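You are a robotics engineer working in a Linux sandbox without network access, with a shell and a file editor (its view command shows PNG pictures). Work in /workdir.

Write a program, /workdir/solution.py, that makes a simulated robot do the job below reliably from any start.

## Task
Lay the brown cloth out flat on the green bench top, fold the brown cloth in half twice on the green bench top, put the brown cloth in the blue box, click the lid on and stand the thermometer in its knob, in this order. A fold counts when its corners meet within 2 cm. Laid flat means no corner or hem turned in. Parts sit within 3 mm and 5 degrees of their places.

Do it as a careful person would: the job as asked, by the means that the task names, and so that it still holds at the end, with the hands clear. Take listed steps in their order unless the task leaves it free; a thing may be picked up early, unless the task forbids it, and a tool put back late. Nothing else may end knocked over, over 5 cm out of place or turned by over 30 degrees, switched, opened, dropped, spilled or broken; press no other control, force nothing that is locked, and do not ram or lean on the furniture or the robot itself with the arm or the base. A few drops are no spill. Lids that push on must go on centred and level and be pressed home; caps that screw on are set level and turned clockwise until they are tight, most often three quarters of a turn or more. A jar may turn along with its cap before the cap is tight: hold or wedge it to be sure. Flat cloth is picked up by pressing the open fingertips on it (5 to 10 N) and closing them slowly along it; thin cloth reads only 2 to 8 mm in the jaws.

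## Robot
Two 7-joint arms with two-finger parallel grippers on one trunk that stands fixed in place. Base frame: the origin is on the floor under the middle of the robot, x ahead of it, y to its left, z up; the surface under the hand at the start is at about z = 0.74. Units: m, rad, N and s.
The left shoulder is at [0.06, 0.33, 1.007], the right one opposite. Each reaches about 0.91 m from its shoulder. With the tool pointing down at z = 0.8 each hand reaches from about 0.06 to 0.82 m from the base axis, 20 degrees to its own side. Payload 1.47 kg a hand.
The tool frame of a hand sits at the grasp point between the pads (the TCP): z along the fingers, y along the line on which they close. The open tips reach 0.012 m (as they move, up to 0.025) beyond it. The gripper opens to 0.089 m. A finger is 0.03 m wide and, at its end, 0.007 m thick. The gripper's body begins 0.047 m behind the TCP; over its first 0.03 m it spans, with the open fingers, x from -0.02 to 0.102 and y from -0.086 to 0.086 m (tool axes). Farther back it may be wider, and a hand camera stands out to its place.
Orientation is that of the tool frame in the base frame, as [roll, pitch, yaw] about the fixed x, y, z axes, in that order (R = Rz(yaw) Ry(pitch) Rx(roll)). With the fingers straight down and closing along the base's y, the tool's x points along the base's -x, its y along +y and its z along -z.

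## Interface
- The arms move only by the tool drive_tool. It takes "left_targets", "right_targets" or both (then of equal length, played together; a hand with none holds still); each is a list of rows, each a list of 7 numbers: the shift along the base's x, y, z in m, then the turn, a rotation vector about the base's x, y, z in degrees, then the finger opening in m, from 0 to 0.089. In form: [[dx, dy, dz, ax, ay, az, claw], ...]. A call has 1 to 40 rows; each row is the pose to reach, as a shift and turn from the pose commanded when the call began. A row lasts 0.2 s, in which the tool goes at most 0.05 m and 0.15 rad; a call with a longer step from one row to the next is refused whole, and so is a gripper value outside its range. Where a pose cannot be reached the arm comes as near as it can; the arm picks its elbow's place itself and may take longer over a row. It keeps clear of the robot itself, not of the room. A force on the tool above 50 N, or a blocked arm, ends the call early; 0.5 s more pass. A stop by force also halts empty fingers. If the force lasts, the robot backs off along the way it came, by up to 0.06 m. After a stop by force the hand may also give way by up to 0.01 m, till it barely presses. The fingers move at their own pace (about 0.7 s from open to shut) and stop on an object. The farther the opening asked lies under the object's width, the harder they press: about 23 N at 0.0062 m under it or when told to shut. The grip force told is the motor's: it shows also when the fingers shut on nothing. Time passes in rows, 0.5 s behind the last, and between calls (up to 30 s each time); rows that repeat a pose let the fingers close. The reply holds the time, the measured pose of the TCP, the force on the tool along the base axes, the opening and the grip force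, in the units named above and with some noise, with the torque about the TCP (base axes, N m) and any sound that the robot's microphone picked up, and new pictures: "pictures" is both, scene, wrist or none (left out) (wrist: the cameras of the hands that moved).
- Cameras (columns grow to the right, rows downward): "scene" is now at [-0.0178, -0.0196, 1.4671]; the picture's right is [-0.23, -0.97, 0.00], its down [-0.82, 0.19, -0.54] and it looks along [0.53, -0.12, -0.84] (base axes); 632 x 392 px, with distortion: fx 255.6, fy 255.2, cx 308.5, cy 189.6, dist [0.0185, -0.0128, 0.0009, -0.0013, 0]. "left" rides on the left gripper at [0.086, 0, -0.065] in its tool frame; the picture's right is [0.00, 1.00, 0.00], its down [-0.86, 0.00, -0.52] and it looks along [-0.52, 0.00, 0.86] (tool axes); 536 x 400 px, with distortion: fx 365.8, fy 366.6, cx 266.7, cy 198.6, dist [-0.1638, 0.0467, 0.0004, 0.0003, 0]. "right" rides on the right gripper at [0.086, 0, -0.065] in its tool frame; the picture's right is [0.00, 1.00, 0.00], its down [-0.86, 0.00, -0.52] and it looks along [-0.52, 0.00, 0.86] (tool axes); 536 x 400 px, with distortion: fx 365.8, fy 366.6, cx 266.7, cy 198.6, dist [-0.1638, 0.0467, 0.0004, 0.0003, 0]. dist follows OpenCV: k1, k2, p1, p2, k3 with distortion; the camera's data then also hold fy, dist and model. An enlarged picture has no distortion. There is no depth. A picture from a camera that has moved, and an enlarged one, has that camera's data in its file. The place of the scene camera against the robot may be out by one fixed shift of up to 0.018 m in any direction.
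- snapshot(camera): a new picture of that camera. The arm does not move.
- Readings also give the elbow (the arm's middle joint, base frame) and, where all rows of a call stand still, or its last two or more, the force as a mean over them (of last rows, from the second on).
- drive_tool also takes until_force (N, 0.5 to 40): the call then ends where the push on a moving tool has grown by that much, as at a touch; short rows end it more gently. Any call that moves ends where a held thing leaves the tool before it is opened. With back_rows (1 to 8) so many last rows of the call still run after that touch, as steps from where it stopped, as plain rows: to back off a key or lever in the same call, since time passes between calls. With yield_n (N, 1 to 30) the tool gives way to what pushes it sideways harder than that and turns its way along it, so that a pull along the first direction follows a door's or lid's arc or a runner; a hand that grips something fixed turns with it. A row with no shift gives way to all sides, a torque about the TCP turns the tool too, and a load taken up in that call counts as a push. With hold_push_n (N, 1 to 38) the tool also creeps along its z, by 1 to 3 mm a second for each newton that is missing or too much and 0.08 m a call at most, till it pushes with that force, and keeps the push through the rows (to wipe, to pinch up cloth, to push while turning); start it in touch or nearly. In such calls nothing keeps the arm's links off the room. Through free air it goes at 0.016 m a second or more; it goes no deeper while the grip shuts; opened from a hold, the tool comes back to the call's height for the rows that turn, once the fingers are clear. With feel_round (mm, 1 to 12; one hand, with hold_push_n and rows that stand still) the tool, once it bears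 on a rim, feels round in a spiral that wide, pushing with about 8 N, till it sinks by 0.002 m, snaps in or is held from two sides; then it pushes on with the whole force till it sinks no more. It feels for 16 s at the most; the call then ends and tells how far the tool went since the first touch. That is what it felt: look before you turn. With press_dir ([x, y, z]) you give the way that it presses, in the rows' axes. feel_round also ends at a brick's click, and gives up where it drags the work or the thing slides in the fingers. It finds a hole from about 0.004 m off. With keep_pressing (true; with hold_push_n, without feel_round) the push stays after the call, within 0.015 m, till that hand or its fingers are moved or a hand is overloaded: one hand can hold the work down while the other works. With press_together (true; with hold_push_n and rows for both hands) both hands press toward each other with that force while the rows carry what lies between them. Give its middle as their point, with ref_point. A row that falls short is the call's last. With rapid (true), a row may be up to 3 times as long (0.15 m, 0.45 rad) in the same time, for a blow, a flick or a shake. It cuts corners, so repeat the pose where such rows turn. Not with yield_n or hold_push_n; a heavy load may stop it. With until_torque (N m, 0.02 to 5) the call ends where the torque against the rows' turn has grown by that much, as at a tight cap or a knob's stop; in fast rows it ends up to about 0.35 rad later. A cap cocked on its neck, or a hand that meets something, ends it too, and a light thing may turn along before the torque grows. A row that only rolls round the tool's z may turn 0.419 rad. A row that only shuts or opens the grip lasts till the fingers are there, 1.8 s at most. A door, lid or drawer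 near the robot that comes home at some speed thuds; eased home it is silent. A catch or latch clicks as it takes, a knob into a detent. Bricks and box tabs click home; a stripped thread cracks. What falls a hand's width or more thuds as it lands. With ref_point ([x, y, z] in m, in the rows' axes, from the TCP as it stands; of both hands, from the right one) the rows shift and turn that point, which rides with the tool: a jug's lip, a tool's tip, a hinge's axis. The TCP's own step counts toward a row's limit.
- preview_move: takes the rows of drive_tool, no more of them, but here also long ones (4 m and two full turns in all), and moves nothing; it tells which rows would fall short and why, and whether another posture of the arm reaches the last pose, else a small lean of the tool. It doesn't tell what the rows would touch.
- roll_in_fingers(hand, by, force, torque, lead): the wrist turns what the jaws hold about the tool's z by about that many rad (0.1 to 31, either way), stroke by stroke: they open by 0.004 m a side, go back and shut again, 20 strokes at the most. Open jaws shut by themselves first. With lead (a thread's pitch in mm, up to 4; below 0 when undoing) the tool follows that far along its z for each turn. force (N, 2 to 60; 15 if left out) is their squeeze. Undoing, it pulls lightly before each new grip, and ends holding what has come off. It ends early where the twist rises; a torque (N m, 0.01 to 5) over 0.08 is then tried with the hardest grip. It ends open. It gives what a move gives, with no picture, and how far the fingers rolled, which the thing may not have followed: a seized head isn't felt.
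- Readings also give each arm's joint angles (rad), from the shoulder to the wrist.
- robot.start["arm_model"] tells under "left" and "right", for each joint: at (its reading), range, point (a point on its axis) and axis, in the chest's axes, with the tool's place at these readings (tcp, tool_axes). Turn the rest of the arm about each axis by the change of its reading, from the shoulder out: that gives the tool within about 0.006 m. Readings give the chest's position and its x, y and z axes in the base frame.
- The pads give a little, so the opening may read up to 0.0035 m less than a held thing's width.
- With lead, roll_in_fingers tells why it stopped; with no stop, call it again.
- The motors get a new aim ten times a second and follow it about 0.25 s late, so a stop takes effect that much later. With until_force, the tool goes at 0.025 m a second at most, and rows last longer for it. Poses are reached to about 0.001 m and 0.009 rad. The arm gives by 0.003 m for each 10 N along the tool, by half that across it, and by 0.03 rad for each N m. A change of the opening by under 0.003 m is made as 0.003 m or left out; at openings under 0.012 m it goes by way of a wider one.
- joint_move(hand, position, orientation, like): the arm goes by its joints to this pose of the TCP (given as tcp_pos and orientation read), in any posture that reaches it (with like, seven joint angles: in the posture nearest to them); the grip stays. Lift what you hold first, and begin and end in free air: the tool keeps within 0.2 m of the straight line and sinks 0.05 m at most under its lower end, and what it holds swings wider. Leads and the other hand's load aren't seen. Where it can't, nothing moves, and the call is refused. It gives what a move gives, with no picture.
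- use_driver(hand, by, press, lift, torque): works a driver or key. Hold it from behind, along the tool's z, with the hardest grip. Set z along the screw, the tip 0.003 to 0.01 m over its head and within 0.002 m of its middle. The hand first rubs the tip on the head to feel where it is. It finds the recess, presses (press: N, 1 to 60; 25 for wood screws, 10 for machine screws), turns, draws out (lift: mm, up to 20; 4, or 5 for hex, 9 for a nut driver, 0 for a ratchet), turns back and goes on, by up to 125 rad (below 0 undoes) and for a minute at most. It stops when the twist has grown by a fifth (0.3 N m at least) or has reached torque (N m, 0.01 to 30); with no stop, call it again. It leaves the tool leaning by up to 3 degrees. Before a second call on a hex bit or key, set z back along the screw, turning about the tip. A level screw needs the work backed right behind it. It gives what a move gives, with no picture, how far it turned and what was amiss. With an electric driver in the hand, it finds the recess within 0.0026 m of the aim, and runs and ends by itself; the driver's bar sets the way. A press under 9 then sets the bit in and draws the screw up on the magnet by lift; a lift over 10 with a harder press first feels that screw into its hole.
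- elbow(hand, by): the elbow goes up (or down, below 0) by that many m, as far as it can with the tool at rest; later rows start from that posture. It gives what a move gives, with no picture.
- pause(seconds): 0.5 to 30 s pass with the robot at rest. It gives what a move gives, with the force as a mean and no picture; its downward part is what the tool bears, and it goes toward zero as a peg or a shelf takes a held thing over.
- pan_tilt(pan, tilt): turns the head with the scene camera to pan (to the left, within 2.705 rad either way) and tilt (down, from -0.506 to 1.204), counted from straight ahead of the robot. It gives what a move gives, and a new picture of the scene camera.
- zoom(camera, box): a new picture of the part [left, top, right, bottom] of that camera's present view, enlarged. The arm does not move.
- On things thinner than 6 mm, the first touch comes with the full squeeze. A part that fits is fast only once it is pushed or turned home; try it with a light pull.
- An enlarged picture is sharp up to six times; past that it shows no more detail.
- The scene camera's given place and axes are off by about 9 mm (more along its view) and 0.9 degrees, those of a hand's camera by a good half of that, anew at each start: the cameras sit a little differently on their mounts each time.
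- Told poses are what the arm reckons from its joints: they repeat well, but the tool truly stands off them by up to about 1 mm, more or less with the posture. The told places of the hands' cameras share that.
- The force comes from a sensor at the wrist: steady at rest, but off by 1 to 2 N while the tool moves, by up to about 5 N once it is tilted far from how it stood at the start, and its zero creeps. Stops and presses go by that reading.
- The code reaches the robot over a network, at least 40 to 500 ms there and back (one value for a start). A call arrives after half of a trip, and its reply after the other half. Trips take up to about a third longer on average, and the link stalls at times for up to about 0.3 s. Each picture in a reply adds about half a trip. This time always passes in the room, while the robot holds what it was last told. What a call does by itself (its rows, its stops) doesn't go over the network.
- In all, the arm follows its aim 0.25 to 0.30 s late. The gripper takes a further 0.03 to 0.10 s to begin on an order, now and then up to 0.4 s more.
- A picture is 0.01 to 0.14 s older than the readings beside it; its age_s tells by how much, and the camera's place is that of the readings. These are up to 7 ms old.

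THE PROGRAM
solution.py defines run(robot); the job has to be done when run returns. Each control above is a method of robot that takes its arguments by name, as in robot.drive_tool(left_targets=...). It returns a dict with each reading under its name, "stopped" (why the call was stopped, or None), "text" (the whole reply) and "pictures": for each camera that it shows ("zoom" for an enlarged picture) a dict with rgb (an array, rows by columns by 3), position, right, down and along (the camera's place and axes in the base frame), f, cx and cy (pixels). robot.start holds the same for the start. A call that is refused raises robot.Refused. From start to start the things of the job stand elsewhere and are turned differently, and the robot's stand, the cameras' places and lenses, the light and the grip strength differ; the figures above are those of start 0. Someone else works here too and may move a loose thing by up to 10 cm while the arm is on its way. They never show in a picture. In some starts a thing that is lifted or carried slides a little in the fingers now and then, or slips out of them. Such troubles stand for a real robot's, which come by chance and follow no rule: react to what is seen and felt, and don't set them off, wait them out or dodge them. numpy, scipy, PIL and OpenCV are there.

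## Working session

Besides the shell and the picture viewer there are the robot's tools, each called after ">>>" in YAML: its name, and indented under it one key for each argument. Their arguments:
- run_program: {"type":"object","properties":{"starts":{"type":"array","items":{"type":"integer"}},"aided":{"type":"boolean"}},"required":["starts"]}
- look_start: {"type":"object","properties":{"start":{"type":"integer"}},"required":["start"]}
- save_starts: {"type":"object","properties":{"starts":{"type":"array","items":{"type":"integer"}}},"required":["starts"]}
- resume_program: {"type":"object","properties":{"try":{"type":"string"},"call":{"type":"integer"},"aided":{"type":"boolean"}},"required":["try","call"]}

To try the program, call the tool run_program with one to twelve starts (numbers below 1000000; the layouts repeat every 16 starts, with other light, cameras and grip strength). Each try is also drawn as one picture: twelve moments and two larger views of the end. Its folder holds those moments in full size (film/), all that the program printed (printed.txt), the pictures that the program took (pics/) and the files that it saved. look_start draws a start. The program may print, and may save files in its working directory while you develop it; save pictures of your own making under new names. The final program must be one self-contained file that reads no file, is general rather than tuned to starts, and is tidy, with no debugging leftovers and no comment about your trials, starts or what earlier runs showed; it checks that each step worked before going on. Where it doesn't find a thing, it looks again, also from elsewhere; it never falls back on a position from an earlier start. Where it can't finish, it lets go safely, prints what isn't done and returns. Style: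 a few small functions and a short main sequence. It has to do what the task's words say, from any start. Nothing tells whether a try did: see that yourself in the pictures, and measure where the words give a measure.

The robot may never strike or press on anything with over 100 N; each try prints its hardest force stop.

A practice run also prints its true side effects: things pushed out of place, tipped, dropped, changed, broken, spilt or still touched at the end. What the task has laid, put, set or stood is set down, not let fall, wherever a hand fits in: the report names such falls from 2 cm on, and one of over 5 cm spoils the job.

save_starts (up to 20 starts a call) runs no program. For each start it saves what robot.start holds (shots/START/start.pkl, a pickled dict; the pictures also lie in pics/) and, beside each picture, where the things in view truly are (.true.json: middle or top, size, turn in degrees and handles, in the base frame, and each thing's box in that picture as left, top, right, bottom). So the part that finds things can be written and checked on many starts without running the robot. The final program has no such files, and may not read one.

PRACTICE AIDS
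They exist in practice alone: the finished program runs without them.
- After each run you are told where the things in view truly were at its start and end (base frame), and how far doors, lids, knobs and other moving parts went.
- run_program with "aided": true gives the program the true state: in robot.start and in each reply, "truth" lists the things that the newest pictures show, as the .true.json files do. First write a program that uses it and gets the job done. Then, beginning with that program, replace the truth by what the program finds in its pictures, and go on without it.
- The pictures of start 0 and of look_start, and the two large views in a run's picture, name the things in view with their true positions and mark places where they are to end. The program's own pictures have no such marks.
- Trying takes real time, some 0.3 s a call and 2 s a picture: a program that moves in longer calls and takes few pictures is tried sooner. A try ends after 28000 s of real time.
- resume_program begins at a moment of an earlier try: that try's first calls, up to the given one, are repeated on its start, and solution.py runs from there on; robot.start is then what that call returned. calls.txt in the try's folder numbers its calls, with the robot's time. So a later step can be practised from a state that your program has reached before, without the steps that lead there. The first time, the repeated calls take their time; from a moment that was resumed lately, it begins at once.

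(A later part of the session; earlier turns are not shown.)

```bash
cd /workdir && cat dev/cloth.py
```

```text
# ------------------------------------------------------------------ handling the cloth

CLOTH = 0.32
TIP = 0.025            # how far nearly shut fingertips reach beyond the TCP


def see_cloth(rig, world):
    """The cloth's shape in an enlarged scene picture."""
    scene = rig.look("scene")
    found = blobs(scene.mask("brown") & grown(scene.region([at(p, BENCH) for p in world.bench]), 8), 100)
    if not found:
        raise Failed("the cloth is not in view")
    points = scene.on_plane(found[0], BENCH)
    view = rig.zoom(scene, [at(p, BENCH) for d in range(0, 360, 90) for p in points + 0.025 * direction(d)])
    cloth = shape_of(view, cloth_outline(view))
    dbg_cloth(); dbg_save("cloth", (view, cloth.line, TRUTH.get("brown cloth")))  #DBG
    dbg("   SEEN sides", cloth.sides, "blunt %.4f dent %.4f bulge %.4f area %.3f" % (cloth.blunt, cloth.dent, cloth.bulge, cloth.area / CLOTH ** 2))  #DBG
    return cloth


def footprint(pose):
    """The hand and its camera, seen from above, as points round their outline."""
    half = 0.048 + pose.grip / 2
    shape = [(-0.04, -0.03), (-0.02, -half), (0.02, -half), (0.112, -0.025), (0.112, 0.025), (0.02, half),
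             (-0.02, half), (-0.04, 0.03)]
    return pose.rot.apply([(x, y, -0.07) for x, y in shape])[:, :2] + pose.pos[:2]


def nip(point, closing, jaw=0.036, turn=0.0, slide=(0, 0), rock=(0, 0), again=(0, 0), plies=2):
    """A pinch: where, along which line and how wide; how the hand is to turn later, slides and rocks as it shuts and
    shifts for another try; and how many plies it has to catch."""
    return SimpleNamespace(point=point, closing=closing, jaw=jaw, turn=turn, slide=np.array(slide, float), rock=np.array(rock, float),
                           again=np.array(again, float), plies=plies, aside=np.zeros(2), pose=None)


def waiting(pose, lean):
    """The pose in which a hand that has pinched leans out of the other one's way."""
    return pose.but(lean=lean, grip=0.0).placing([0, 0, TIP], pose.point([0, 0, TIP]) + 0.025 * UP) if lean.any() else pose


def tilted(hand, point, yaw, jaw):
    """The pose with both fingertips on the bench at this point, tilted about the closing line as the reach calls for."""
    share = direction(yaw + 180) @ unit(point - SHOULDER[hand])
    tilt = np.clip(max(stretch_of(hand, point) - 0.7, 0) / 0.0043 / share, -60, 60)
    return leaning(at(point, BENCH + abs(tilt) / 4500), yaw, tilt, jaw, TIP), tilt


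def aim(world, nips):
    """Gives each pinch its pose, turned off its line no more than clearance needs; returns a cost."""
    box = solid("box", world.box)
    options = []
    for hand, n in nips.items():
        options.append([])
        for off, flip in itertools.product((0, 15, -15, 30, -30, 45, -45, 90), (90, -90)):
            pose, tilt = tilted(hand, n.point, wrist_yaw(hand, heading(n.closing) + flip + off), n.jaw)
            twist = max(abs(yaw - 150 * SIDE[hand]) for yaw in (pose.yaw, pose.yaw + n.turn))
            cost = abs(off) / 45 + abs(pose.yaw + n.turn - 90 * SIDE[hand]) / 400 + max(0, twist - 160) / 5
            cost += abs(tilt) / 60 + max(0, tilt - 33, -tilt - 12)
            room = min(gap(footprint(p), box) for p in (pose, waiting(pose, n.aside)))
            options[-1].append((cost + 200 * max(0, 0.012 - room), pose, footprint(waiting(pose, n.aside))))

    def total(choice):
        near = gap(choice[0][2], choice[1][2]) if len(choice) > 1 else 1
        return sum(c[0] for c in choice) + 200 * max(0, 0.012 - near)

    best = min(itertools.product(*options), key=total)
    for n, (_, pose, _) in zip(nips.values(), best):
        n.pose = pose
    return total(best)


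def press(rig, strokes, force, rows, **options):
    """Keeps the fingertips pressed down while each hand goes from its first pose to its second, by these parts."""
    rig.call("drive_tool", hold_push_n=force, press_dir=[0, 0, -1], **options,
             pictures="wrist" if P.get("pics") else "none",  #DBG
             **{h + "_targets": [rig.row(start, start.toward(end, part)) for part in rows] for h, (start, end) in strokes.items()})
    rig.grip.update({h: end.grip for h, (_, end) in strokes.items()})


def holds(rig, hand, plies=1):
    return rig.width(hand) > 0.0009 * plies


def hover(rig, nips, cloth=None):
    """Brings the hands over their pinches; makes sure that the cloth, if given, still lies as it was seen."""
    rig.go({h: [above(h, n.pose), n.pose.moved([0, 0, 0.04])] for h, n in nips.items()})
    if cloth:
        scene = rig.look("scene")
        known = grown(scene.region([at(p, BENCH) for p in cloth.line]), 3)
        near = scene.region(slab(np.r_[cloth.line.mean(0), 0], CLOTH + 0.15, BENCH))
        stray = grown(scene.mask("brown") & near & ~known, -1).sum()
        dbg("   stray", stray); dbg_cloth("hover")  #DBG
        if stray > 40:
            raise Failed("the cloth has been moved")


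def pinch(rig, nips, tries=3):
    """Presses the open fingertips on the cloth, closes them along it and lifts; tries again where too little stays."""
    grips = {h: (n.pose, n.slide) for h, n in nips.items()}
    for force in (P["force"], 10, 10)[:tries]:
        rig.go({h: [pose.moved(dz * UP) for dz in (0.025, 0.005)] for h, (pose, _) in grips.items()}, step=0.012)
        press(rig, {h: (pose, pose) for h, (pose, _) in grips.items()}, force, [0] * 7)
        count = 12 if any(slide.any() for _, slide in grips.values()) else 7
        press(rig, {h: (pose, pose.but(lean=pose.lean + nips[h].rock, grip=0.0).placing([0, 0, TIP], pose.point([0, 0, TIP]) + at(slide, 0)))
                    for h, (pose, slide) in grips.items()}, force, np.r_[1:count + 1, count] / count)
        rig.move({h: rig.pose(h).moved(0.02 * UP) for h in grips}, step=0.012, rest=1,
                 pictures="wrist" if P.get("pics") else "none",  #DBG
                 )
        grips = {h: (pose.moved(at(slide + nips[h].again, 0), grip=pose.grip + 0.006), np.zeros(2))
                 for h, (pose, slide) in grips.items() if not holds(rig, h, nips[h].plies)}
        if not grips:
            return
    raise Failed("the fingers do not catch the cloth")


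class Hang:
    """The cloth hanging from the hands that have pinched it; it is moved by the middle between their fingertips."""

    def __init__(self, rig, nips, turn=0.0, lean_apart=True):
        self.rig, self.nips, self.turn, self.lean_apart = rig, nips, turn, lean_apart and len(nips) > 1
        self.yaws = {h: rig.pose(h).yaw for h in nips}
        self.middle = np.mean(self.tips(), axis=0)
        self.sides = {h: heading(tip - self.middle) for h, tip in zip(nips, self.tips())}
        self.half = np.linalg.norm(self.tips()[0] - self.middle) - 0.002

    def tips(self):
        return [self.rig.pose(h).point([0, 0, TIP])[:2] for h in self.nips]

    def poses(self, xy, z, part=1.0, slack=0.0):
        """The hands' poses with this part of the turn made; where they are close, they lean apart."""
        poses, apart = {}, np.clip(500 * (0.09 - self.half), 0, 20) * self.lean_apart
        for hand, n in self.nips.items():
            side = direction(self.sides[hand] + part * self.turn)
            tip = at(xy + (self.half - slack) * side, z)
            lean = reach_lean(hand, tip + [0, 0, TIP]) - apart * side
            poses[hand] = Pose(tip, self.yaws[hand] + part * n.turn, lean, 0.0).placing([0, 0, TIP], tip)
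        return poses

    def through(self, *steps, **options):
        """Moves through these steps, and makes sure that every hand still holds the cloth."""
        poses = [self.poses(*step) for step in steps]
        self.rig.go({h: [p[h] for p in poses] for h in self.nips}, **options,
                    pictures="both" if P.get("pics") else "none",  #DBG
                    )
        if not all(holds(self.rig, h) for h in self.nips):
            raise Failed("the cloth has slipped out of the fingers")

    def lift(self, goal, z):
        """Lifts straight up at first, then goes on toward the goal while it turns; far out the hands leave slack."""
        low, slack = min(z - 0.04, BENCH + 0.14), np.clip(self.half - 0.1, 0, 0.012) * (z > BENCH + 0.25)
        self.through(*[(self.middle + k * (goal - self.middle), low + min(1, 1.5 * k) * (z - low), k, k * slack)
                       for k in (0, 0.25, 0.5, 0.75, 1)], step=0.025, rest=2)

    def tauten(self, xy, z, widest, part=1.0):
        """Draws the hands apart till the cloth between them is taut; tells whether they felt that."""
        self.half = max(widest, self.half + 0.006)
        taut = self.rig.move(self.poses(xy, z, part), step=0.003, until_force=1.6)
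        self.half = np.linalg.norm(np.subtract(*self.tips())) / 2 - 0.002
        dbg("half", self.half)  #DBG
        return bool(taut)

    def lay(self, start, end, length, height):
        """Sweeps the lower edge onto the bench at `start`, so that it trails, and lays the rest down toward `end`."""
        way, drag = unit(end - start), np.linalg.norm(end - start) - length
        sweep = min(0.035, drag / 2)
        self.through((start + way * 0.005, BENCH + length + 0.003), (start + way * 2.4 * sweep, BENCH + length - sweep),
                     (end - way * 0.035, BENCH + height + 0.015), (end, BENCH + height), step=0.02)


def lay_out(rig, world, nips, turn, over_edge):
    """Lifts the pinched cloth till it hangs, and lays it down toward the robot, or away from it: then it is let down
    in front of the bench first and drawn up over the edge, which peels off what is tucked under."""
    hang, top = Hang(rig, nips, turn), BENCH + 0.315
    end = world.middle + [0.125 if over_edge else -0.125, 0]
    start = np.array([world.bench[:, 0].min() - 0.035, min(end[1], world.stand[1] - 0.22)]) if over_edge else end + [0.39, 0]
    while start[0] > end[0] + 0.31 and any(stretch_of(h, p.pos) > 0.755 for h, p in hang.poses(start, top).items()):
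        start[0] -= 0.01
    taut = False
    if hang.half < 0.09:
        hang.through((hang.middle, BENCH + 0.12, 0), step=0.025, rest=2)
        taut = hang.tauten(hang.middle, BENCH + 0.12, 0.095, 0)
    hang.lift(start, top)
    if not taut:
        hang.tauten(start, top, 0.125 if all(n.free for n in nips.values()) else 0.14)
    if over_edge and P["pics"]:  #DBG
        hang.through((start, BENCH + P["dip"]), step=0.025); hang.through((start + [0.11, 0], BENCH + 0.02), step=0.025)  #DBG
        hang.through((start + [0.22, 0], BENCH + 0.02), step=0.025); hang.through((end - [0.035, 0], BENCH + 0.02), (end, BENCH + 0.012), step=0.025)  #DBG
    elif over_edge:
        hang.through((start, BENCH + P["dip"]), (start + [0.09, 0], BENCH + 0.02), (end - [0.035, 0], BENCH + 0.02),
                     (end, BENCH + 0.012), step=0.025)
    else:
        hang.lay(start, end, 0.28, 0.012)


def brush(rig, strokes, length, height=0.0):
    """From each (start, way) one finger holds the cloth down while the other, a little raised, strokes along the way."""
    paths = {}
    for hand, (start, way) in strokes.items():
        yaw = min((wrist_yaw(hand, heading(way) + side) for side in (90, -90)),
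                  key=lambda yaw: abs(yaw - rig.pose(hand).yaw) + 0.1 * abs(yaw - 90 * SIDE[hand]))
        pose = Pose([0, 0, 0], yaw, P["brush"] * way, 0.012).placing([0, 0, TIP], at(start, BENCH + height + 0.01))
        paths[hand] = pose, pose.moved(at(way * (length - 0.012) / 2, 0), grip=length)
    rig.go({h: [pose.moved(0.04 * UP), pose.moved(0.015 * UP)] for h, (pose, _) in paths.items()}, step=0.015)
    rig.go({h: pose for h, (pose, _) in paths.items()}, step=0.008)
    press(rig, paths, 5, np.r_[[0] * 6, np.linspace(0, 1, 14)])
    rig.go({h: rig.pose(h).moved(0.05 * UP) for h in paths}, step=0.02,
           pictures="wrist" if P.get("pics") else "none",  #DBG
           )


def smooth_out(rig, nips):
    """Undoes the pinches, drawing the cloth outward; only on a free corner do the fingers press, lest they crease it."""
    down = {h: rig.pose(h).but(pos=at(rig.pose(h).pos, BENCH + TIP + (0 if n.free and not holds(rig, h, 4) else 0.012)))
            for h, n in nips.items()}
    outward = {h: -Rot.from_euler("z", n.turn, degrees=True).apply(at(n.inward * (n.jaw / 2 + 0.002), 0)) for h, n in nips.items()}
    rig.go({h: [down[h]] + [down[h].moved(k * outward[h], grip=min(1, 0.2 + k) * n.jaw) for k in np.arange(1, 7) / 6]
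            for h, n in nips.items()}, step=0.006, rest=1)
    dbg("   smooth", [rig.force(h)[2] for h in nips])  #DBG
    rig.go({h: rig.pose(h).moved(0.06 * UP) for h in nips}, step=0.02)


def slip_off(rig, shifts):
    """Opens the fingers a little and draws them off the standing crease, so that it falls their way."""
    poses = {h: rig.pose(h).but(grip=0.018) for h in shifts}
    rig.go(poses, rest=2,
           pictures="wrist" if P.get("pics") else "none",  #DBG
           )
    rig.move({h: [p.moved(at(shifts[h], 0.004)), p.moved(at(shifts[h], 0.05))] for h, p in poses.items()}, step=0.012)


# ------------------------------------------------------------------ spreading and folding

def corner_nip(tip, hem, slide):
    """A pinch on the diagonal of a free corner."""
    inward = unit(tip.ahead + tip.behind)
    n = nip(tip.pos + P["diag"] * inward, across(inward), P["jaw"], slide=slide * P["jaw"] / 2 * inward, again=0.004 * inward)
    n.hem, n.inward, n.free = hem, inward, True
    return n


def hem_nip(edge, hem, inward, slide):
    """A pinch just inside a hem, closing along it."""
    n = nip(edge + 0.014 * inward, hem, 0.04, slide=slide * 0.012 * hem, again=0.012 * inward)
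    n.hem, n.inward, n.free = hem, hem, False
    return n


def heap_ends(cloth):
    """Pairs of pinches at tips of a heap, each with how unlike the two ends of one hem they look."""
    line, hull = cloth.line, cv2.convexHull(np.float32(cloth.line))

    def end(tip, sense):
        if tip.doubt < 1 and abs(tip.ahead @ tip.behind) < 0.45:
            return corner_nip(tip, tip.ahead if sense > 0 else tip.behind, False)
        before, edge, after = (line[(tip.index + sense * k) % len(line)] for k in (10, 20, 30))
        return hem_nip(edge, unit(after - before), sense * across(unit(after - before)), False)

    for a, b in itertools.permutations(cloth.tips, 2):
        between = np.arange(a.index, a.index + (b.index - a.index) % len(line)) % len(line)
        notch = max(cv2.pointPolygonTest(hull, (float(x), float(y)), True) for x, y in line[between])
        if len(between) * SPACING < 0.45:
            yield (min(a.doubt, 1.8) + min(b.doubt, 1.8) + 8 * abs(len(between) * SPACING - 0.29) + 60 * notch
                   + 6 * cloth.rough[between].mean(), end(a, 1), end(b, -1))


def square_ends(world, cloth):
    """Pairs of pinches on each side of a spread cloth, with how many more lays would be needed after theirs."""
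    square, runs = square_round(cloth, world.scraped), np.arange(0, FULL, 0.005)
    hems = [unit(square[k - 3] - square[k]) for k in range(4)]

    def nearest(corner, hem):
        distances = np.linalg.norm((corner + runs[:, None] * hem)[:, None] - cloth.line, axis=2)
        return distances.min(1), distances.argmin(1)

    def end(corner, hem, inward, lack):
        depth, index = nearest(corner, hem)
        options = [(0.4 + 8 * runs[k] + 60 * max(depth[k - 4:k + 5].max() - lack, 0) + cloth.rough[index[k - 4:k + 5]].mean(),
                    hem_nip(cloth.line[index[k]], hem, inward, True)) for k in range(7, 28)]
        options += [(0.3 * tip.doubt + 8 * abs((tip.pos - corner) @ hem) + 60 * max((tip.pos - corner) @ inward - lack - 0.01, 0),
                     corner_nip(tip, hem, True)) for tip in cloth.tips
                    if abs(tip.ahead @ tip.behind) < 0.5 and unit(tip.ahead + tip.behind) @ unit(hem + inward) > 0.9]
        return min(options, key=lambda option: option[0])

    lacks = [np.median(nearest(corner, hem)[0]) for corner, hem in zip(square, hems)]
    tucked = np.clip((np.array(lacks) - 0.005) / 0.01, 0, 1)
    blunt = np.clip([(-inside(cloth, corner) - 0.009) / 0.01 for corner in square], 0, 1)
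    dbg("   tucked", [int(heading(-across(h))) for h in hems], np.round(lacks, 3), blunt.round(1), "scraped", np.round(world.scraped))  #DBG
    for k, hem in enumerate(hems):
        (first, a), (second, b) = end(square[k], hem, across(hem), lacks[k]), end(square[k - 3], -hem, across(hem), lacks[k])
        one, other = (max(tucked[side], blunt[corner] - tucked[k]) for side, corner in ((k - 1, k), (k - 3, k - 3)))
        more = max(2 * tucked[k], one + other) + one * other
        yield 0.5 * (first + second) + 1.5 * more + 0.7 * is_scraped(world, across(hem)) - 8 * lacks[k - 2], a, b


def is_scraped(world, outward):
    """Whether the hem that faces this way has been drawn over the bench's edge."""
    return any(abs(wrapped(angle - heading(outward))) < 45 for angle in world.scraped)


def hem_plans(world, cloth):
    """Ways to take the cloth by both ends of one hem, as (cost, pinches, turn, over the edge), the likeliest first."""
    pairs = [(cost + 6, a, b) for cost, a, b in heap_ends(cloth)] + (list(square_ends(world, cloth)) if cloth.spread else [])
    plans = []
    for cost, *ends in pairs:
        cost += sum(world.shun for n in ends for p in world.let_go if np.linalg.norm(n.point - p) < 0.05)
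        span = ends[0].point - ends[1].point
        if np.linalg.norm(span) < 0.09:
            continue
        for hands, over_edge in ((("left", "right"), False), (("right", "left"), True)):
            nips = {h: SimpleNamespace(**vars(n)) for h, n in zip(hands, ends)}
            turn = wrapped(90 - heading(nips["left"].point - nips["right"].point))
            for h, n in nips.items():
                n.turn = turn + wrapped(-90 * SIDE[h] - heading(n.hem) - turn)
            if np.linalg.norm(span) < 0.175:
                nips["left"].aside = 25 * unit(nips["right"].point - nips["left"].point)
            if abs(turn) < 115 and max(stretch_of(h, n.point) for h, n in nips.items()) < 0.84:
                plans.append((cost + abs(turn) / 400 - over_edge * (5 if cloth.spread else 0.5), nips, turn, over_edge))
    plans = [(cost + aim(world, nips), nips, *rest) for cost, nips, *rest in sorted(plans, key=lambda p: p[0])[:7]]
    return sorted(plans, key=lambda p: p[0])


def trail_out(rig, world, hand):
    """Lets the cloth hang from this hand alone and draws it down across the work place."""
    other = "left" if hand == "right" else "right"
    rig.move({other: rig.pose(other).but(grip=0.03)}, rest=2)
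    rig.park(other)
    hang, half = Hang(rig, {hand: nip(None, None)}), np.array([0.15, 0.15 * SIDE[hand]])
    hang.through((hang.middle, max(rig.pose(hand).pos[2], BENCH + 0.2)), (world.middle + 0.5 * half, BENCH + 0.44),
                 (world.middle + 1.1 * half, BENCH + 0.41), (world.middle - half, BENCH + 0.015), step=0.03)
    slip_off(rig, {hand: -0.1 * half})
    world.fussy, world.scraped = 99, []


def fetch(rig, world, cloth):
    """Takes a cloth that offers no hem by one of its tips, by feel, and lays it out at the work place."""
    options = []
    for tip, hand in itertools.product(cloth.tips, SIDE):
        inward = unit(tip.ahead + tip.behind)
        nips = {hand: nip(tip.pos + 0.03 * inward, across(inward), 0.04, again=0.012 * inward)}
        options.append((aim(world, nips) + tip.doubt + 20 * max(0, stretch_of(hand, tip.pos) - 0.68), hand, nips[hand]))
    _, hand, n = min(options, key=lambda option: option[0])
    pose = n.pose.but(lean=reach_lean(hand, n.pose.pos)).placing([0, 0, TIP], at(n.point, BENCH))
    rig.go({hand: [above(hand, pose), pose.moved(0.11 * UP)]})
    rig.move({hand: pose}, step=0.01, until_force=4)
    n.pose = rig.pose(hand)
    pinch(rig, {hand: n})
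    trail_out(rig, world, hand)


def turns(nips):
    """The groups in which the hands pinch: together, or one after the other where they are close."""
    return [{hand: nips[hand]} for hand in SIDE] if nips["left"].aside.any() else [nips]


def can_pinch(rig, nips):
    paths = {hand: [rig.pose(hand)] for hand in nips}
    for group, (hand, n) in itertools.product(turns(nips), nips.items()):
        paths[hand] += [above(hand, n.pose), waiting(n.pose, n.aside)] if hand in group else paths[hand][-1:] * 2
    return rig.reaches({hand: path[1:] for hand, path in paths.items()})


def spread_once(rig, world, cloth):
    """Hangs the cloth from a hem and lays it out."""
    plans = hem_plans(world, cloth)
    dbg("plans", [(round(float(c), 2), n["left"].point, n["right"].point, int(t), w) for c, n, t, w in plans[:3]])  #DBG
    for cost, nips, turn, over_edge in plans:
        if cost < world.fussy and can_pinch(rig, nips):
            break
    else:
        return fetch(rig, world, cloth)
    world.fussy = 13
    dbg("   TAKE", {h: (n.point, n.jaw, int(n.turn)) for h, n in nips.items()}, over_edge)  #DBG
    for group in turns(nips):
        hover(rig, group, cloth)
        pinch(rig, group)
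        cloth = None
        if len(group) == 1 and "left" in group:
            rig.go({"left": waiting(rig.pose("left").moved(-0.015 * UP), nips["left"].aside)})
    lay_out(rig, world, nips, turn, over_edge)
    world.scraped, world.held_far = [180] * over_edge, over_edge
    smooth_out(rig, nips)


def is_clear(world, point):
    """Whether there is room for the fingers at this point of the bench."""
    return inset(world, point)[0] > 0.005 and all(gap(point, solid(name, getattr(world, name))) > least
                                                  for name, least in (("box", 0.055), ("lid", 0.02), ("stand", 0.02)))


def flaws(world, cloth):
    """Strokes along the weave, the longest first, for where a hem falls short although nothing is tucked under it."""
    square, runs, found = square_round(cloth, world.scraped), np.arange(0, FULL, 0.002), []
    for corner, following in zip(square, np.roll(square, -1, 0)):
        way = across(unit(corner - following))
        for point in np.linspace(corner, following, 11)[1::2]:
            within = [run for run in runs if inside(cloth, point - run * way) > 0]
            tried = any(w @ way > 0.7 and np.linalg.norm(p - point) < 0.1 for p, w in world.tried)
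            if is_scraped(world, way) and not tried and within and within[0] > 0.014 and np.ptp(within) > 0.2:
                end = next(run for run in np.r_[runs - 0.006] if is_clear(world, point - run * way) or run > within[0])
                found.append(SimpleNamespace(lack=within[0], way=way, point=point, hold=point - (within[-1] - 0.02) * way, end=point - end * way,
                                             start=point - min(2 * within[0] + 0.015, within[-1] - 0.2) * way))
    return sorted(found, key=lambda f: -f.lack)


def stroke_out(rig, world, cloth):
    """One hand holds the cloth down while the other strokes a turned-in part outward."""
    for f in flaws(world, cloth)[:4]:
        world.tried.append((f.point, f.way))
        hands = min(itertools.permutations(SIDE), key=lambda hs: max(stretch_of(hs[0], f.end), stretch_of(hs[1], f.hold)))
        nips = {hands[0]: nip(f.end, f.way, 0.004), hands[1]: nip(f.hold, across(f.way), 0.012)}
        aim(world, nips)
        end, hold = (n.pose for n in nips.values())
        start = nips[hands[0]].pose = end.moved(at(f.start - f.end, 0))
        if rig.reaches({hands[0]: [above(hands[0], start), start, end], hands[1]: [above(hands[1], hold), hold, hold]}):
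            break
    else:
        raise Failed("the turned-in part is out of reach")
    dbg("   STROKE", "stroke", "way %d lack %.3f" % (heading(f.way), f.lack), hands, f.start, f.end, f.hold)  #DBG
    hover(rig, nips, cloth)
    rig.go({h: n.pose.moved(0.006 * UP) for h, n in nips.items()}, step=0.012)
    press(rig, {hands[1]: (hold, hold)}, 12, [0] * 9, keep_pressing=True)
    press(rig, {hands[0]: (start, end)}, P["light"], np.r_[[0] * 8, np.linspace(0, 1, 24), 1])


def curled_corner(world, cloth):
    """A corner that falls short although the hems beside it don't, and that has not been tried; else None."""
    if abs(cloth.sides - FULL).max() < 0.014:
        for k in np.argsort(-cloth.blunts):
            if 0.008 < cloth.blunts[k] < 0.025 and sum(np.linalg.norm(p - cloth.corners[k]) < 0.03 for p, _ in world.tried) < 2:
                return cloth.corners[k]
    return None


def crimp(rig, world, cloth):
    """Pushes a curled-up corner into an arch and draws it out again, so that it bends down."""
    corner = curled_corner(world, cloth)
    face, jaw, shut = P["crimp"][sum(np.linalg.norm(p - corner) < 0.03 for p, _ in world.tried)]  #DBG
    inward, hand = unit(cloth.middle - corner), min(SIDE, key=lambda h: stretch_of(h, corner))
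    world.tried.append((corner, -inward))
    n = nip(corner + (face + jaw / 2) * inward, inward, jaw)
    aim(world, {hand: n})
    dbg("   CRIMP", (face, jaw, shut), cloth.blunts, corner)  #DBG
    hover(rig, {hand: n}, cloth)
    rig.go({hand: n.pose.moved(0.005 * UP)}, step=0.008)
    press(rig, {hand: (n.pose, n.pose)}, 8, [0] * 7)
    press(rig, {hand: (n.pose, n.pose.moved(at((jaw - shut) / 2 * inward, 0), grip=shut))}, 8, np.r_[1:9, 8] / 8)
    press(rig, {hand: (rig.pose(hand), rig.pose(hand).moved(at((shut - jaw - 0.012) / 2 * inward, 0), grip=jaw + 0.012))}, 6, np.r_[1:9, 8] / 8)
    rig.go({hand: rig.pose(hand).moved(0.05 * UP)}, step=0.02,
           pictures="wrist" if P.get("pics") else "none",  #DBG
           )


def side_middles(cloth, toward):
    """The middles of the cloth's side that faces this way, and of the opposite one."""
    middles = (cloth.corners + np.roll(cloth.corners, -1, 0)) / 2
    first = np.argmax((middles - cloth.middle) @ toward / np.linalg.norm(middles - cloth.middle, axis=1))
    return middles[first], middles[first - 2]
```

```bash
cd /workdir && cat dev/fold.py dev/job.py dev/m1.py dev/m3.py
```

```text
def first_fold(rig, world, cloth):
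    """Lifts the cloth by its middle line, so that the halves hang together, and lays them down."""
    goal = 0 if world.held_far else 175
    left, right = side_middles(cloth, direction(115 if goal > 90 else 65))
    bar, way = unit(left - right), direction(wrapped(goal, 180) + 90)
    turn = wrapped(goal - heading(bar))
    nips = {hand: nip(end - 0.016 * SIDE[hand] * bar + np.sign(turn) * P["off"] * across(bar), across(bar), 0.036, turn)
            for hand, end in zip(SIDE, (left, right))}
    aim(world, nips)
    hover(rig, nips, cloth)
    pinch(rig, nips)
    hang, top = Hang(rig, nips, turn), BENCH + 0.175
    end = [max(0.48, world.bench[:, 0].min() + 0.2), 0.6 * world.middle[1] + 0.01] + way * 0.06
    start = end - way * (0.14 + P["drag1"])
    hang.lift(start, top)
    hang.tauten(start, top, 0.0)
    hang.lay(start, end, 0.14, 0.007)
    slip_off(rig, {h: 0.035 * way for h in SIDE})


def scoop(edge, inward, yaw, bite, lean, rock):
    """A grip on an edge: one finger holds the cloth down, the other pushes the edge till it stands up between them."""
    jaw = bite + 0.012
    n = nip(edge + (bite - jaw / 2) * inward, inward, jaw, slide=jaw / 2 * inward, rock=rock * inward)
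    n.pose, n.edge = Pose([0, 0, 0], yaw, lean * inward, jaw).placing([0, 0, TIP], at(n.point, BENCH + 0.002)), edge
    return n


def scoop_up(rig, nips, cloth):
    """Takes these grips and peels the edge up a little; puts it back if a ply is seen to stay on the bench."""
    hover(rig, nips, cloth)
    pinch(rig, nips, tries=1)
    held = {h: rig.pose(h) for h in nips}
    rig.go({h: held[h].moved(at(0.02 * n.closing, 0.015)) for h, n in nips.items()}, step=0.012, rest=2, pictures="wrist")
    dbg_cloth("held")  #DBG
    for hand, n in nips.items():
        view = View(rig.last["pictures"][hand], hand, rig.mounts[hand])
        left = view.mask("brown")[view.region(slab(np.r_[n.edge + 0.016 * n.closing, heading(n.closing)], 0.016, BENCH))].mean()
        dbg("   LEFT", hand, "%.2f" % left)  #DBG
        if left > 0.2:
            rig.go(held, step=0.012)
            raise Failed("a ply stays on the bench")


def second_fold(rig, world, cloth):
    """Takes the far end by its corners and lays it over onto the near end."""
    near, far = (dict(zip(SIDE, sorted(pair, key=lambda corner: -corner[1])))
                 for pair in cloth.corners[np.argsort(cloth.corners[:, 0])].reshape(2, 2, 2))
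    way, inward = (across(unit(end["left"] - end["right"])) for end in (near, far))
    bite = P["bite"]
    insets = {"left": P["linset"], "right": 0.016}
    nips = {h: scoop(far[h] + insets[h] * SIDE[h] * across(inward), inward, wrist_yaw(h, heading(-inward) - 90 * SIDE[h]), bite, P["slean"], P["rock"])
            for h in SIDE}
    scoop_up(rig, nips, cloth)
    turn = wrapped(heading(way) - heading(inward))
    for n in nips.values():
        n.turn = turn
    hang = Hang(rig, nips, turn, lean_apart=False)
    end = near["right"] - (hang.half + 0.018) * across(way) - (bite - P["over"]) * way
    hang.through(*[(hang.middle + k * (end - hang.middle), BENCH + rise, k) for k, rise in
                   ((0.37, P["top"]), (0.54, P["top"]), (0.89, 0.035), (1, 0.009))], step=0.015)
    dbg_cloth("laid")  #DBG
    roots = dict(zip(nips, hang.tips()))
    slip_off(rig, {h: (bite + 0.005) * way for h in SIDE})
    if P.get("pics"): rig.look("right"); dbg_cloth("off")  #DBG
    brush(rig, {h: (root - 0.03 * way, way) for h, root in roots.items()}, 0.066)


def box_cloth(rig, world, cloth):
    """Takes the folded cloth by its open end and draws it over the rim into the box."""
    locate(rig, world, "box")
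    side, goal, aside = {"end": (180, -90, P["aside"]), "far": (0, -90, 0), "left": (90, 0, 0)}[P["grip"]]
    edge, opposite = side_middles(cloth, direction(side))
    inward, way, bite, half = unit(opposite - edge), direction(wrapped(world.box[2], 90) + goal), P["bite4"], 0.08
    turn = wrapped(heading(-way) - heading(inward))
    yaw = min((wrist_yaw("right", heading(inward) + flip) for flip in (90, -90)), key=lambda yaw: abs(yaw + turn / 2 + 120))
    n = scoop(edge - aside * across(inward), inward, yaw, bite, P["lean4"], P["rock4"])
    n.turn = turn
    scoop_up(rig, {"right": n}, cloth)
    hang, middle, length = Hang(rig, {"right": n}), world.box[:2] + aside * across(way), 2 * half - bite
    hang.lift(middle - (0.12 + half) * way, BENCH + length + 0.06)
    dbg_cloth("hung")  #DBG
    hang.through((middle - 0.06 * way, BENCH + length * 0.8 + 0.055), (middle + 0.02 * way, BENCH + 0.11),
                 (middle + (half + 0.014 - bite) * way, BENCH + BOX_FILL + 0.012), step=0.02)
    dbg_cloth("laid")  #DBG
    root = hang.tips()[0]
    slip_off(rig, {"right": 0.012 * way})
    if P.get("pics"): rig.look("right"); dbg_cloth("off")  #DBG
    brush(rig, {"right": (root - 0.03 * way, way)}, 0.058, BOX_FILL)

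# ------------------------------------------------------------------ the job

def work_place(world):
    """The middle of a square for the spread cloth, beside the box and clear of the stand."""
    middle = np.array([max(0.3, world.bench[:, 0].min() + 0.035), world.box[1] + 0.2]) + CLOTH / 2
    for _ in range(10):
        middle[0] += 0.01 * (gap(slab(np.r_[middle, 0], CLOTH, 0), solid("stand", world.stand)) < 0.035)
    return middle


def free_place(world, start, outline, obstacles):
    """The place nearest to the start at which outline(place) is on the bench, clear of (obstacle, distance) pairs."""
    def cost(place):
        crowded = sum(max(0, distance - gap(outline(place), obstacle)) for obstacle, distance in obstacles)
        return 50 * crowded + np.linalg.norm(place[:2] - start[:2]) + abs(place[2] - start[2]) / 1000

    places = [start + [dx, dy, turn] for dx in np.arange(-0.12, 0.2, 0.02) for dy in np.arange(0, 0.4, 0.02)
              for turn in {0, -wrapped(start[2], 90)}]
    return min((p for p in places if inset(world, outline(p)).min() > 0.005 and 0.24 < stretch_of("left", p) < 0.7), key=cost)


def make_room(rig, world):
    """Moves the thermometer and the lid aside where they are in the cloth's way."""
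    world.middle = work_place(world)
    locate(rig, world, "lid")
    stand, thermometer = small_things(rig, world)
    swept = slab(np.r_[world.middle, 0], (CLOTH + 0.24, CLOTH + 0.06), 0)
    if gap(thermometer, swept) < 0:
        hand, seen = find_thermometer(rig, world, "left")
        place = free_place(world, np.r_[seen.middle[:2], 0], lambda p: rings(at(p, 0), [(0, 0.05)]),
                           [(swept, 0.04), (stand, 0.015), (solid("lid", world.lid), 0.015)])
        move_thermometer(rig, world, hand, seen, place, upright=False)
        stand, thermometer = small_things(rig, world)
        if gap(thermometer, swept) < 0:
            raise Failed("the thermometer is still in the way")
    needed = slab(np.r_[world.middle + [0.02, 0], 0], CLOTH + 0.12, 0)
    if gap(solid("lid", world.lid), needed) < 0:
        place = free_place(world, world.lid, lambda p: solid("lid", p), [(needed, 0.015), (stand, 0.025), (thermometer, 0.025)])
        dbg("lid to", place)  #DBG
        shift_lid(rig, world, place)
        if gap(solid("lid", world.lid), needed) < -0.03:
            raise Failed("the lid is still in the way")


FOLDING = [first_fold, second_fold, box_cloth]


def folds_shown(cloth, slack=0.0):
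    """How many neat folds the outline shows: 0 for the flat cloth, -1 for none of these."""
    short, long = sorted((cloth.sides[::2], cloth.sides[1::2]), key=sum)
    if abs(cloth.sides - FULL).max() < 0.012 + slack:
        return 0 if max(cloth.blunt, cloth.dent, cloth.bulge / 2) < 0.008 + slack else -1
    if abs(short - 0.159).max() < 0.014 + slack and max(cloth.dent, cloth.bulge) < 0.015 + slack:
        if abs(long - FULL).max() < 0.017 + slack:
            return 1
        if long.max() < 0.178 + slack:
            return 2
    return -1


def in_box(rig, world):
    """Whether the cloth shows inside the box and nowhere else."""
    scene = rig.look("scene")
    view = rig.zoom(scene, solid("box", world.box, 0.06))
    dbg_cloth(); dbg_save("boxed", (view, world.box, TRUTH.get("brown cloth")))  #DBG
    brown, mouth = grown(view.mask("brown"), -2), view.region(slab(world.box, 0.222, BENCH + BOX_RIM))
    return brown[mouth].mean() > 0.15 and (brown & ~mouth & bench_mask(view, world)).sum() < 50


def next_move(world, cloth, last, slack):
    """The move that follows the last one, now that the cloth lies like this."""
    shown = folds_shown(cloth, slack)
    if shown == 0 and last in (spread_once, crimp, first_fold) or shown > 0 and last in FOLDING[shown - 1:shown + 1]:
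        return FOLDING[shown]
    if curled_corner(world, cloth) is not None and last in (spread_once, crimp):
        return crimp
    return stroke_out if cloth.spread and flaws(world, cloth) else spread_once


def pack_cloth(rig, world, move=None):
    """Spreads the cloth, folds it twice and lays it in the box; spreads it anew where a fold doesn't come out neat."""
    area, hangs, world.let_go, world.tried, world.scraped, world.fussy = 0, 0, [], [], [], 99
    for _ in range(P["rounds"]):
        cloth = see_cloth(rig, world)
        gained, area = cloth.area > area + 0.0004, cloth.area
        world.tried = [] if move is spread_once else world.tried[:-1] if gained and move is stroke_out else world.tried
        if _time.time() - _T0 > P["limit"]: break  #DBG
        move = next_move(world, cloth, move, 0.001 * np.clip(hangs - 4, 0, 6))
        world.shun, hangs = 0.1 if gained else 1.0, hangs + (move is spread_once)
        dbg("STAGE", FOLDING.index(move) if move in FOLDING else -1 - (move is stroke_out) - 2 * (move is crimp), "real %d" % (_time.time() - _T0)); dbg_state(rig, world)  #DBG
        P["pics"] = P["film"] and (move in FOLDING or move is crimp or P["lays"] and cloth.spread)  #DBG
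        try:
            move(rig, world, cloth)
        except Failed as trouble:
            dbg("FAILED", trouble)  #DBG
            put_cloth_down(rig, world, move is spread_once and not cloth.spread)
        if move is spread_once:
            world.let_go = [rig.pose(hand).pos[:2] for hand in SIDE]
        rig.park()
        if move is box_cloth and in_box(rig, world):
            return
        if move is box_cloth and "k" in P and rig.last["time_s"] and gap(see_cloth(rig, world).line, solid("box", world.box)) < 0: return  #DBG
    raise Failed("the cloth does not come out neat")


def put_cloth_down(rig, world, heap):
    """After a mishap, a heap or a lifted cloth that one hand still holds is drawn out; else it is only let go."""
    for hand in SIDE:
        if rig.grip[hand] == 0 and holds(rig, hand) and (heap or rig.pose(hand).pos[2] > BENCH + 0.1):
            with contextlib.suppress(Failed):
                return trail_out(rig, world, hand)
    let_go(rig)


def let_go(rig):
    """Lowers what the hands still hold till it rests, and opens the fingers."""
    shut = [hand for hand in SIDE if rig.grip[hand] == 0]
    lowered = {hand: rig.pose(hand).but(pos=at(rig.pose(hand).pos, BENCH + TIP)) for hand in shut if holds(rig, hand)}
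    if lowered:
        rig.move(lowered, step=0.01, until_force=3)
    if shut:
        rig.move({hand: rig.pose(hand).but(grip=rig.width(hand) + 0.025) for hand in shut}, rest=2)


def persist(rig, world, step, tries):
    """Does a step, starting it over where it fails; tells whether it got done."""
    for _ in range(tries):
        try:
            step(rig, world)
            rig.park()
            dbg("DONE", step.__name__, "real %d" % (_time.time() - _T0)); dbg_state(rig, world)  #DBG
            return True
        except (Failed, rig.robot.Refused) as trouble:
            print("Trouble:", trouble)
            dbg("FAILED", trouble)  #DBG
            let_go(rig)
            rig.park()
    return False


P=dict(bite4=0.03,off=0.003,pics=False,film=True,rounds=13,diag=0.037,jaw=0.036,brush=3,lean4=5,drag1=0.095,bite=0.028,slean=3.2,over=0.004,top=0.1,linset=0.016,rock=4,grip="end",rock4=8,aside=0.03,light=2,limit=1300,cbrush=True)
def run(robot):
    rig, world = Rig(robot), SimpleNamespace()
    dbg_truth(robot.start)
    steps = [(survey, 3, "finding the things"), (make_room, 4, "making room"), (pack_cloth, 1, "folding and packing the cloth"),
             (close_box, 4, "clicking the lid on"), (stand_in_knob, 4, "standing the thermometer in the knob")]
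    for k, (step, tries, _) in enumerate(steps):
        if not persist(rig, world, step, tries):
            print("Not done:", "; ".join(name for *_, name in steps[k:]))
            return
    print("Done.")
P=dict(bite4=0.03,off=0.003,pics=False,film=True,rounds=16,diag=0.037,jaw=0.036,brush=3,lean4=4.5,drag1=0.095,bite=0.028,slean=3.2,over=0.004,top=0.1,linset=0.016,rock=4,grip="end",rock4=0,aside=0.03,light=2,limit=1150,dip=0.025,lays=False,force=8,crimp=[(0.011,0.036,0.013),(0.02,0.045,0.013)])
VARIANTS=__P__
TESTS=[(0.03,4,0,8),(0.03,4,0,20),(0.045,4,0,12),(0.02,5,0,15),(0.03,2,0,20),(0.03,6,-4,15)]
def scoop_tests(rig, world, cloth):
    for i,(side,aside) in enumerate([(180,0.055),(-90,-0.02),(180,0.018),(-90,0.02),(180,-0.02),(-90,-0.06)]):
        bite,lean,rock,P["force"]=t=TESTS[(i+P["k"])%6]
        edge, opposite = side_middles(cloth, direction(side)); inward=unit(opposite-edge)
        n = scoop(edge - aside * across(inward), inward, wrist_yaw("right", heading(inward) + (-90 if side==180 else 90)), bite, lean, rock)
        dbg("   TEST",t,side,aside)
        try:
            scoop_up(rig, {"right": n}, None); rig.go({"right":rig.pose("right").moved(at(-0.02*inward,-0.015))},step=0.012)
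        except Failed: pass
        dbg("   TESTW",rig.width("right"))
        rig.go({"right":rig.pose("right").but(pos=at(rig.pose("right").pos,BENCH+TIP+0.008))},step=0.012)
        root=rig.pose("right").point([0,0,TIP])[:2]
        slip_off(rig, {"right": -0.02*inward}); brush(rig, {"right": (root + 0.03 * inward, -inward)}, 0.066+bite-0.03)
        rig.park("right"); cloth=see_cloth(rig,world)
    P["force"]=8
    return _box(rig,world,cloth)
_box=box_cloth
def box_cloth(rig,world,cloth):
    if P["test"]:
        P["test"]=False
        return scoop_tests(rig,world,cloth)
    return _box(rig,world,cloth)
FOLDING[2]=box_cloth
def run(robot):
    import os
    rig, world = Rig(robot), SimpleNamespace()
    dbg_truth(robot.start)
    k=int(np.asarray(robot.start['pictures']['scene']['rgb']).sum())
    m=re.search(r'start(\d+)',os.getcwd())
    if m: k=int(m.group(1))
    P['k']=k
    for group in VARIANTS['v']: P.update(group[k%len(group)]); dbg('VARIANT',group[k%len(group)],os.getcwd(),k)
    for step,tries in [(survey, 3), (make_room, 4), (pack_cloth, 1)]:
        if not persist(rig, world, step, tries): return
```

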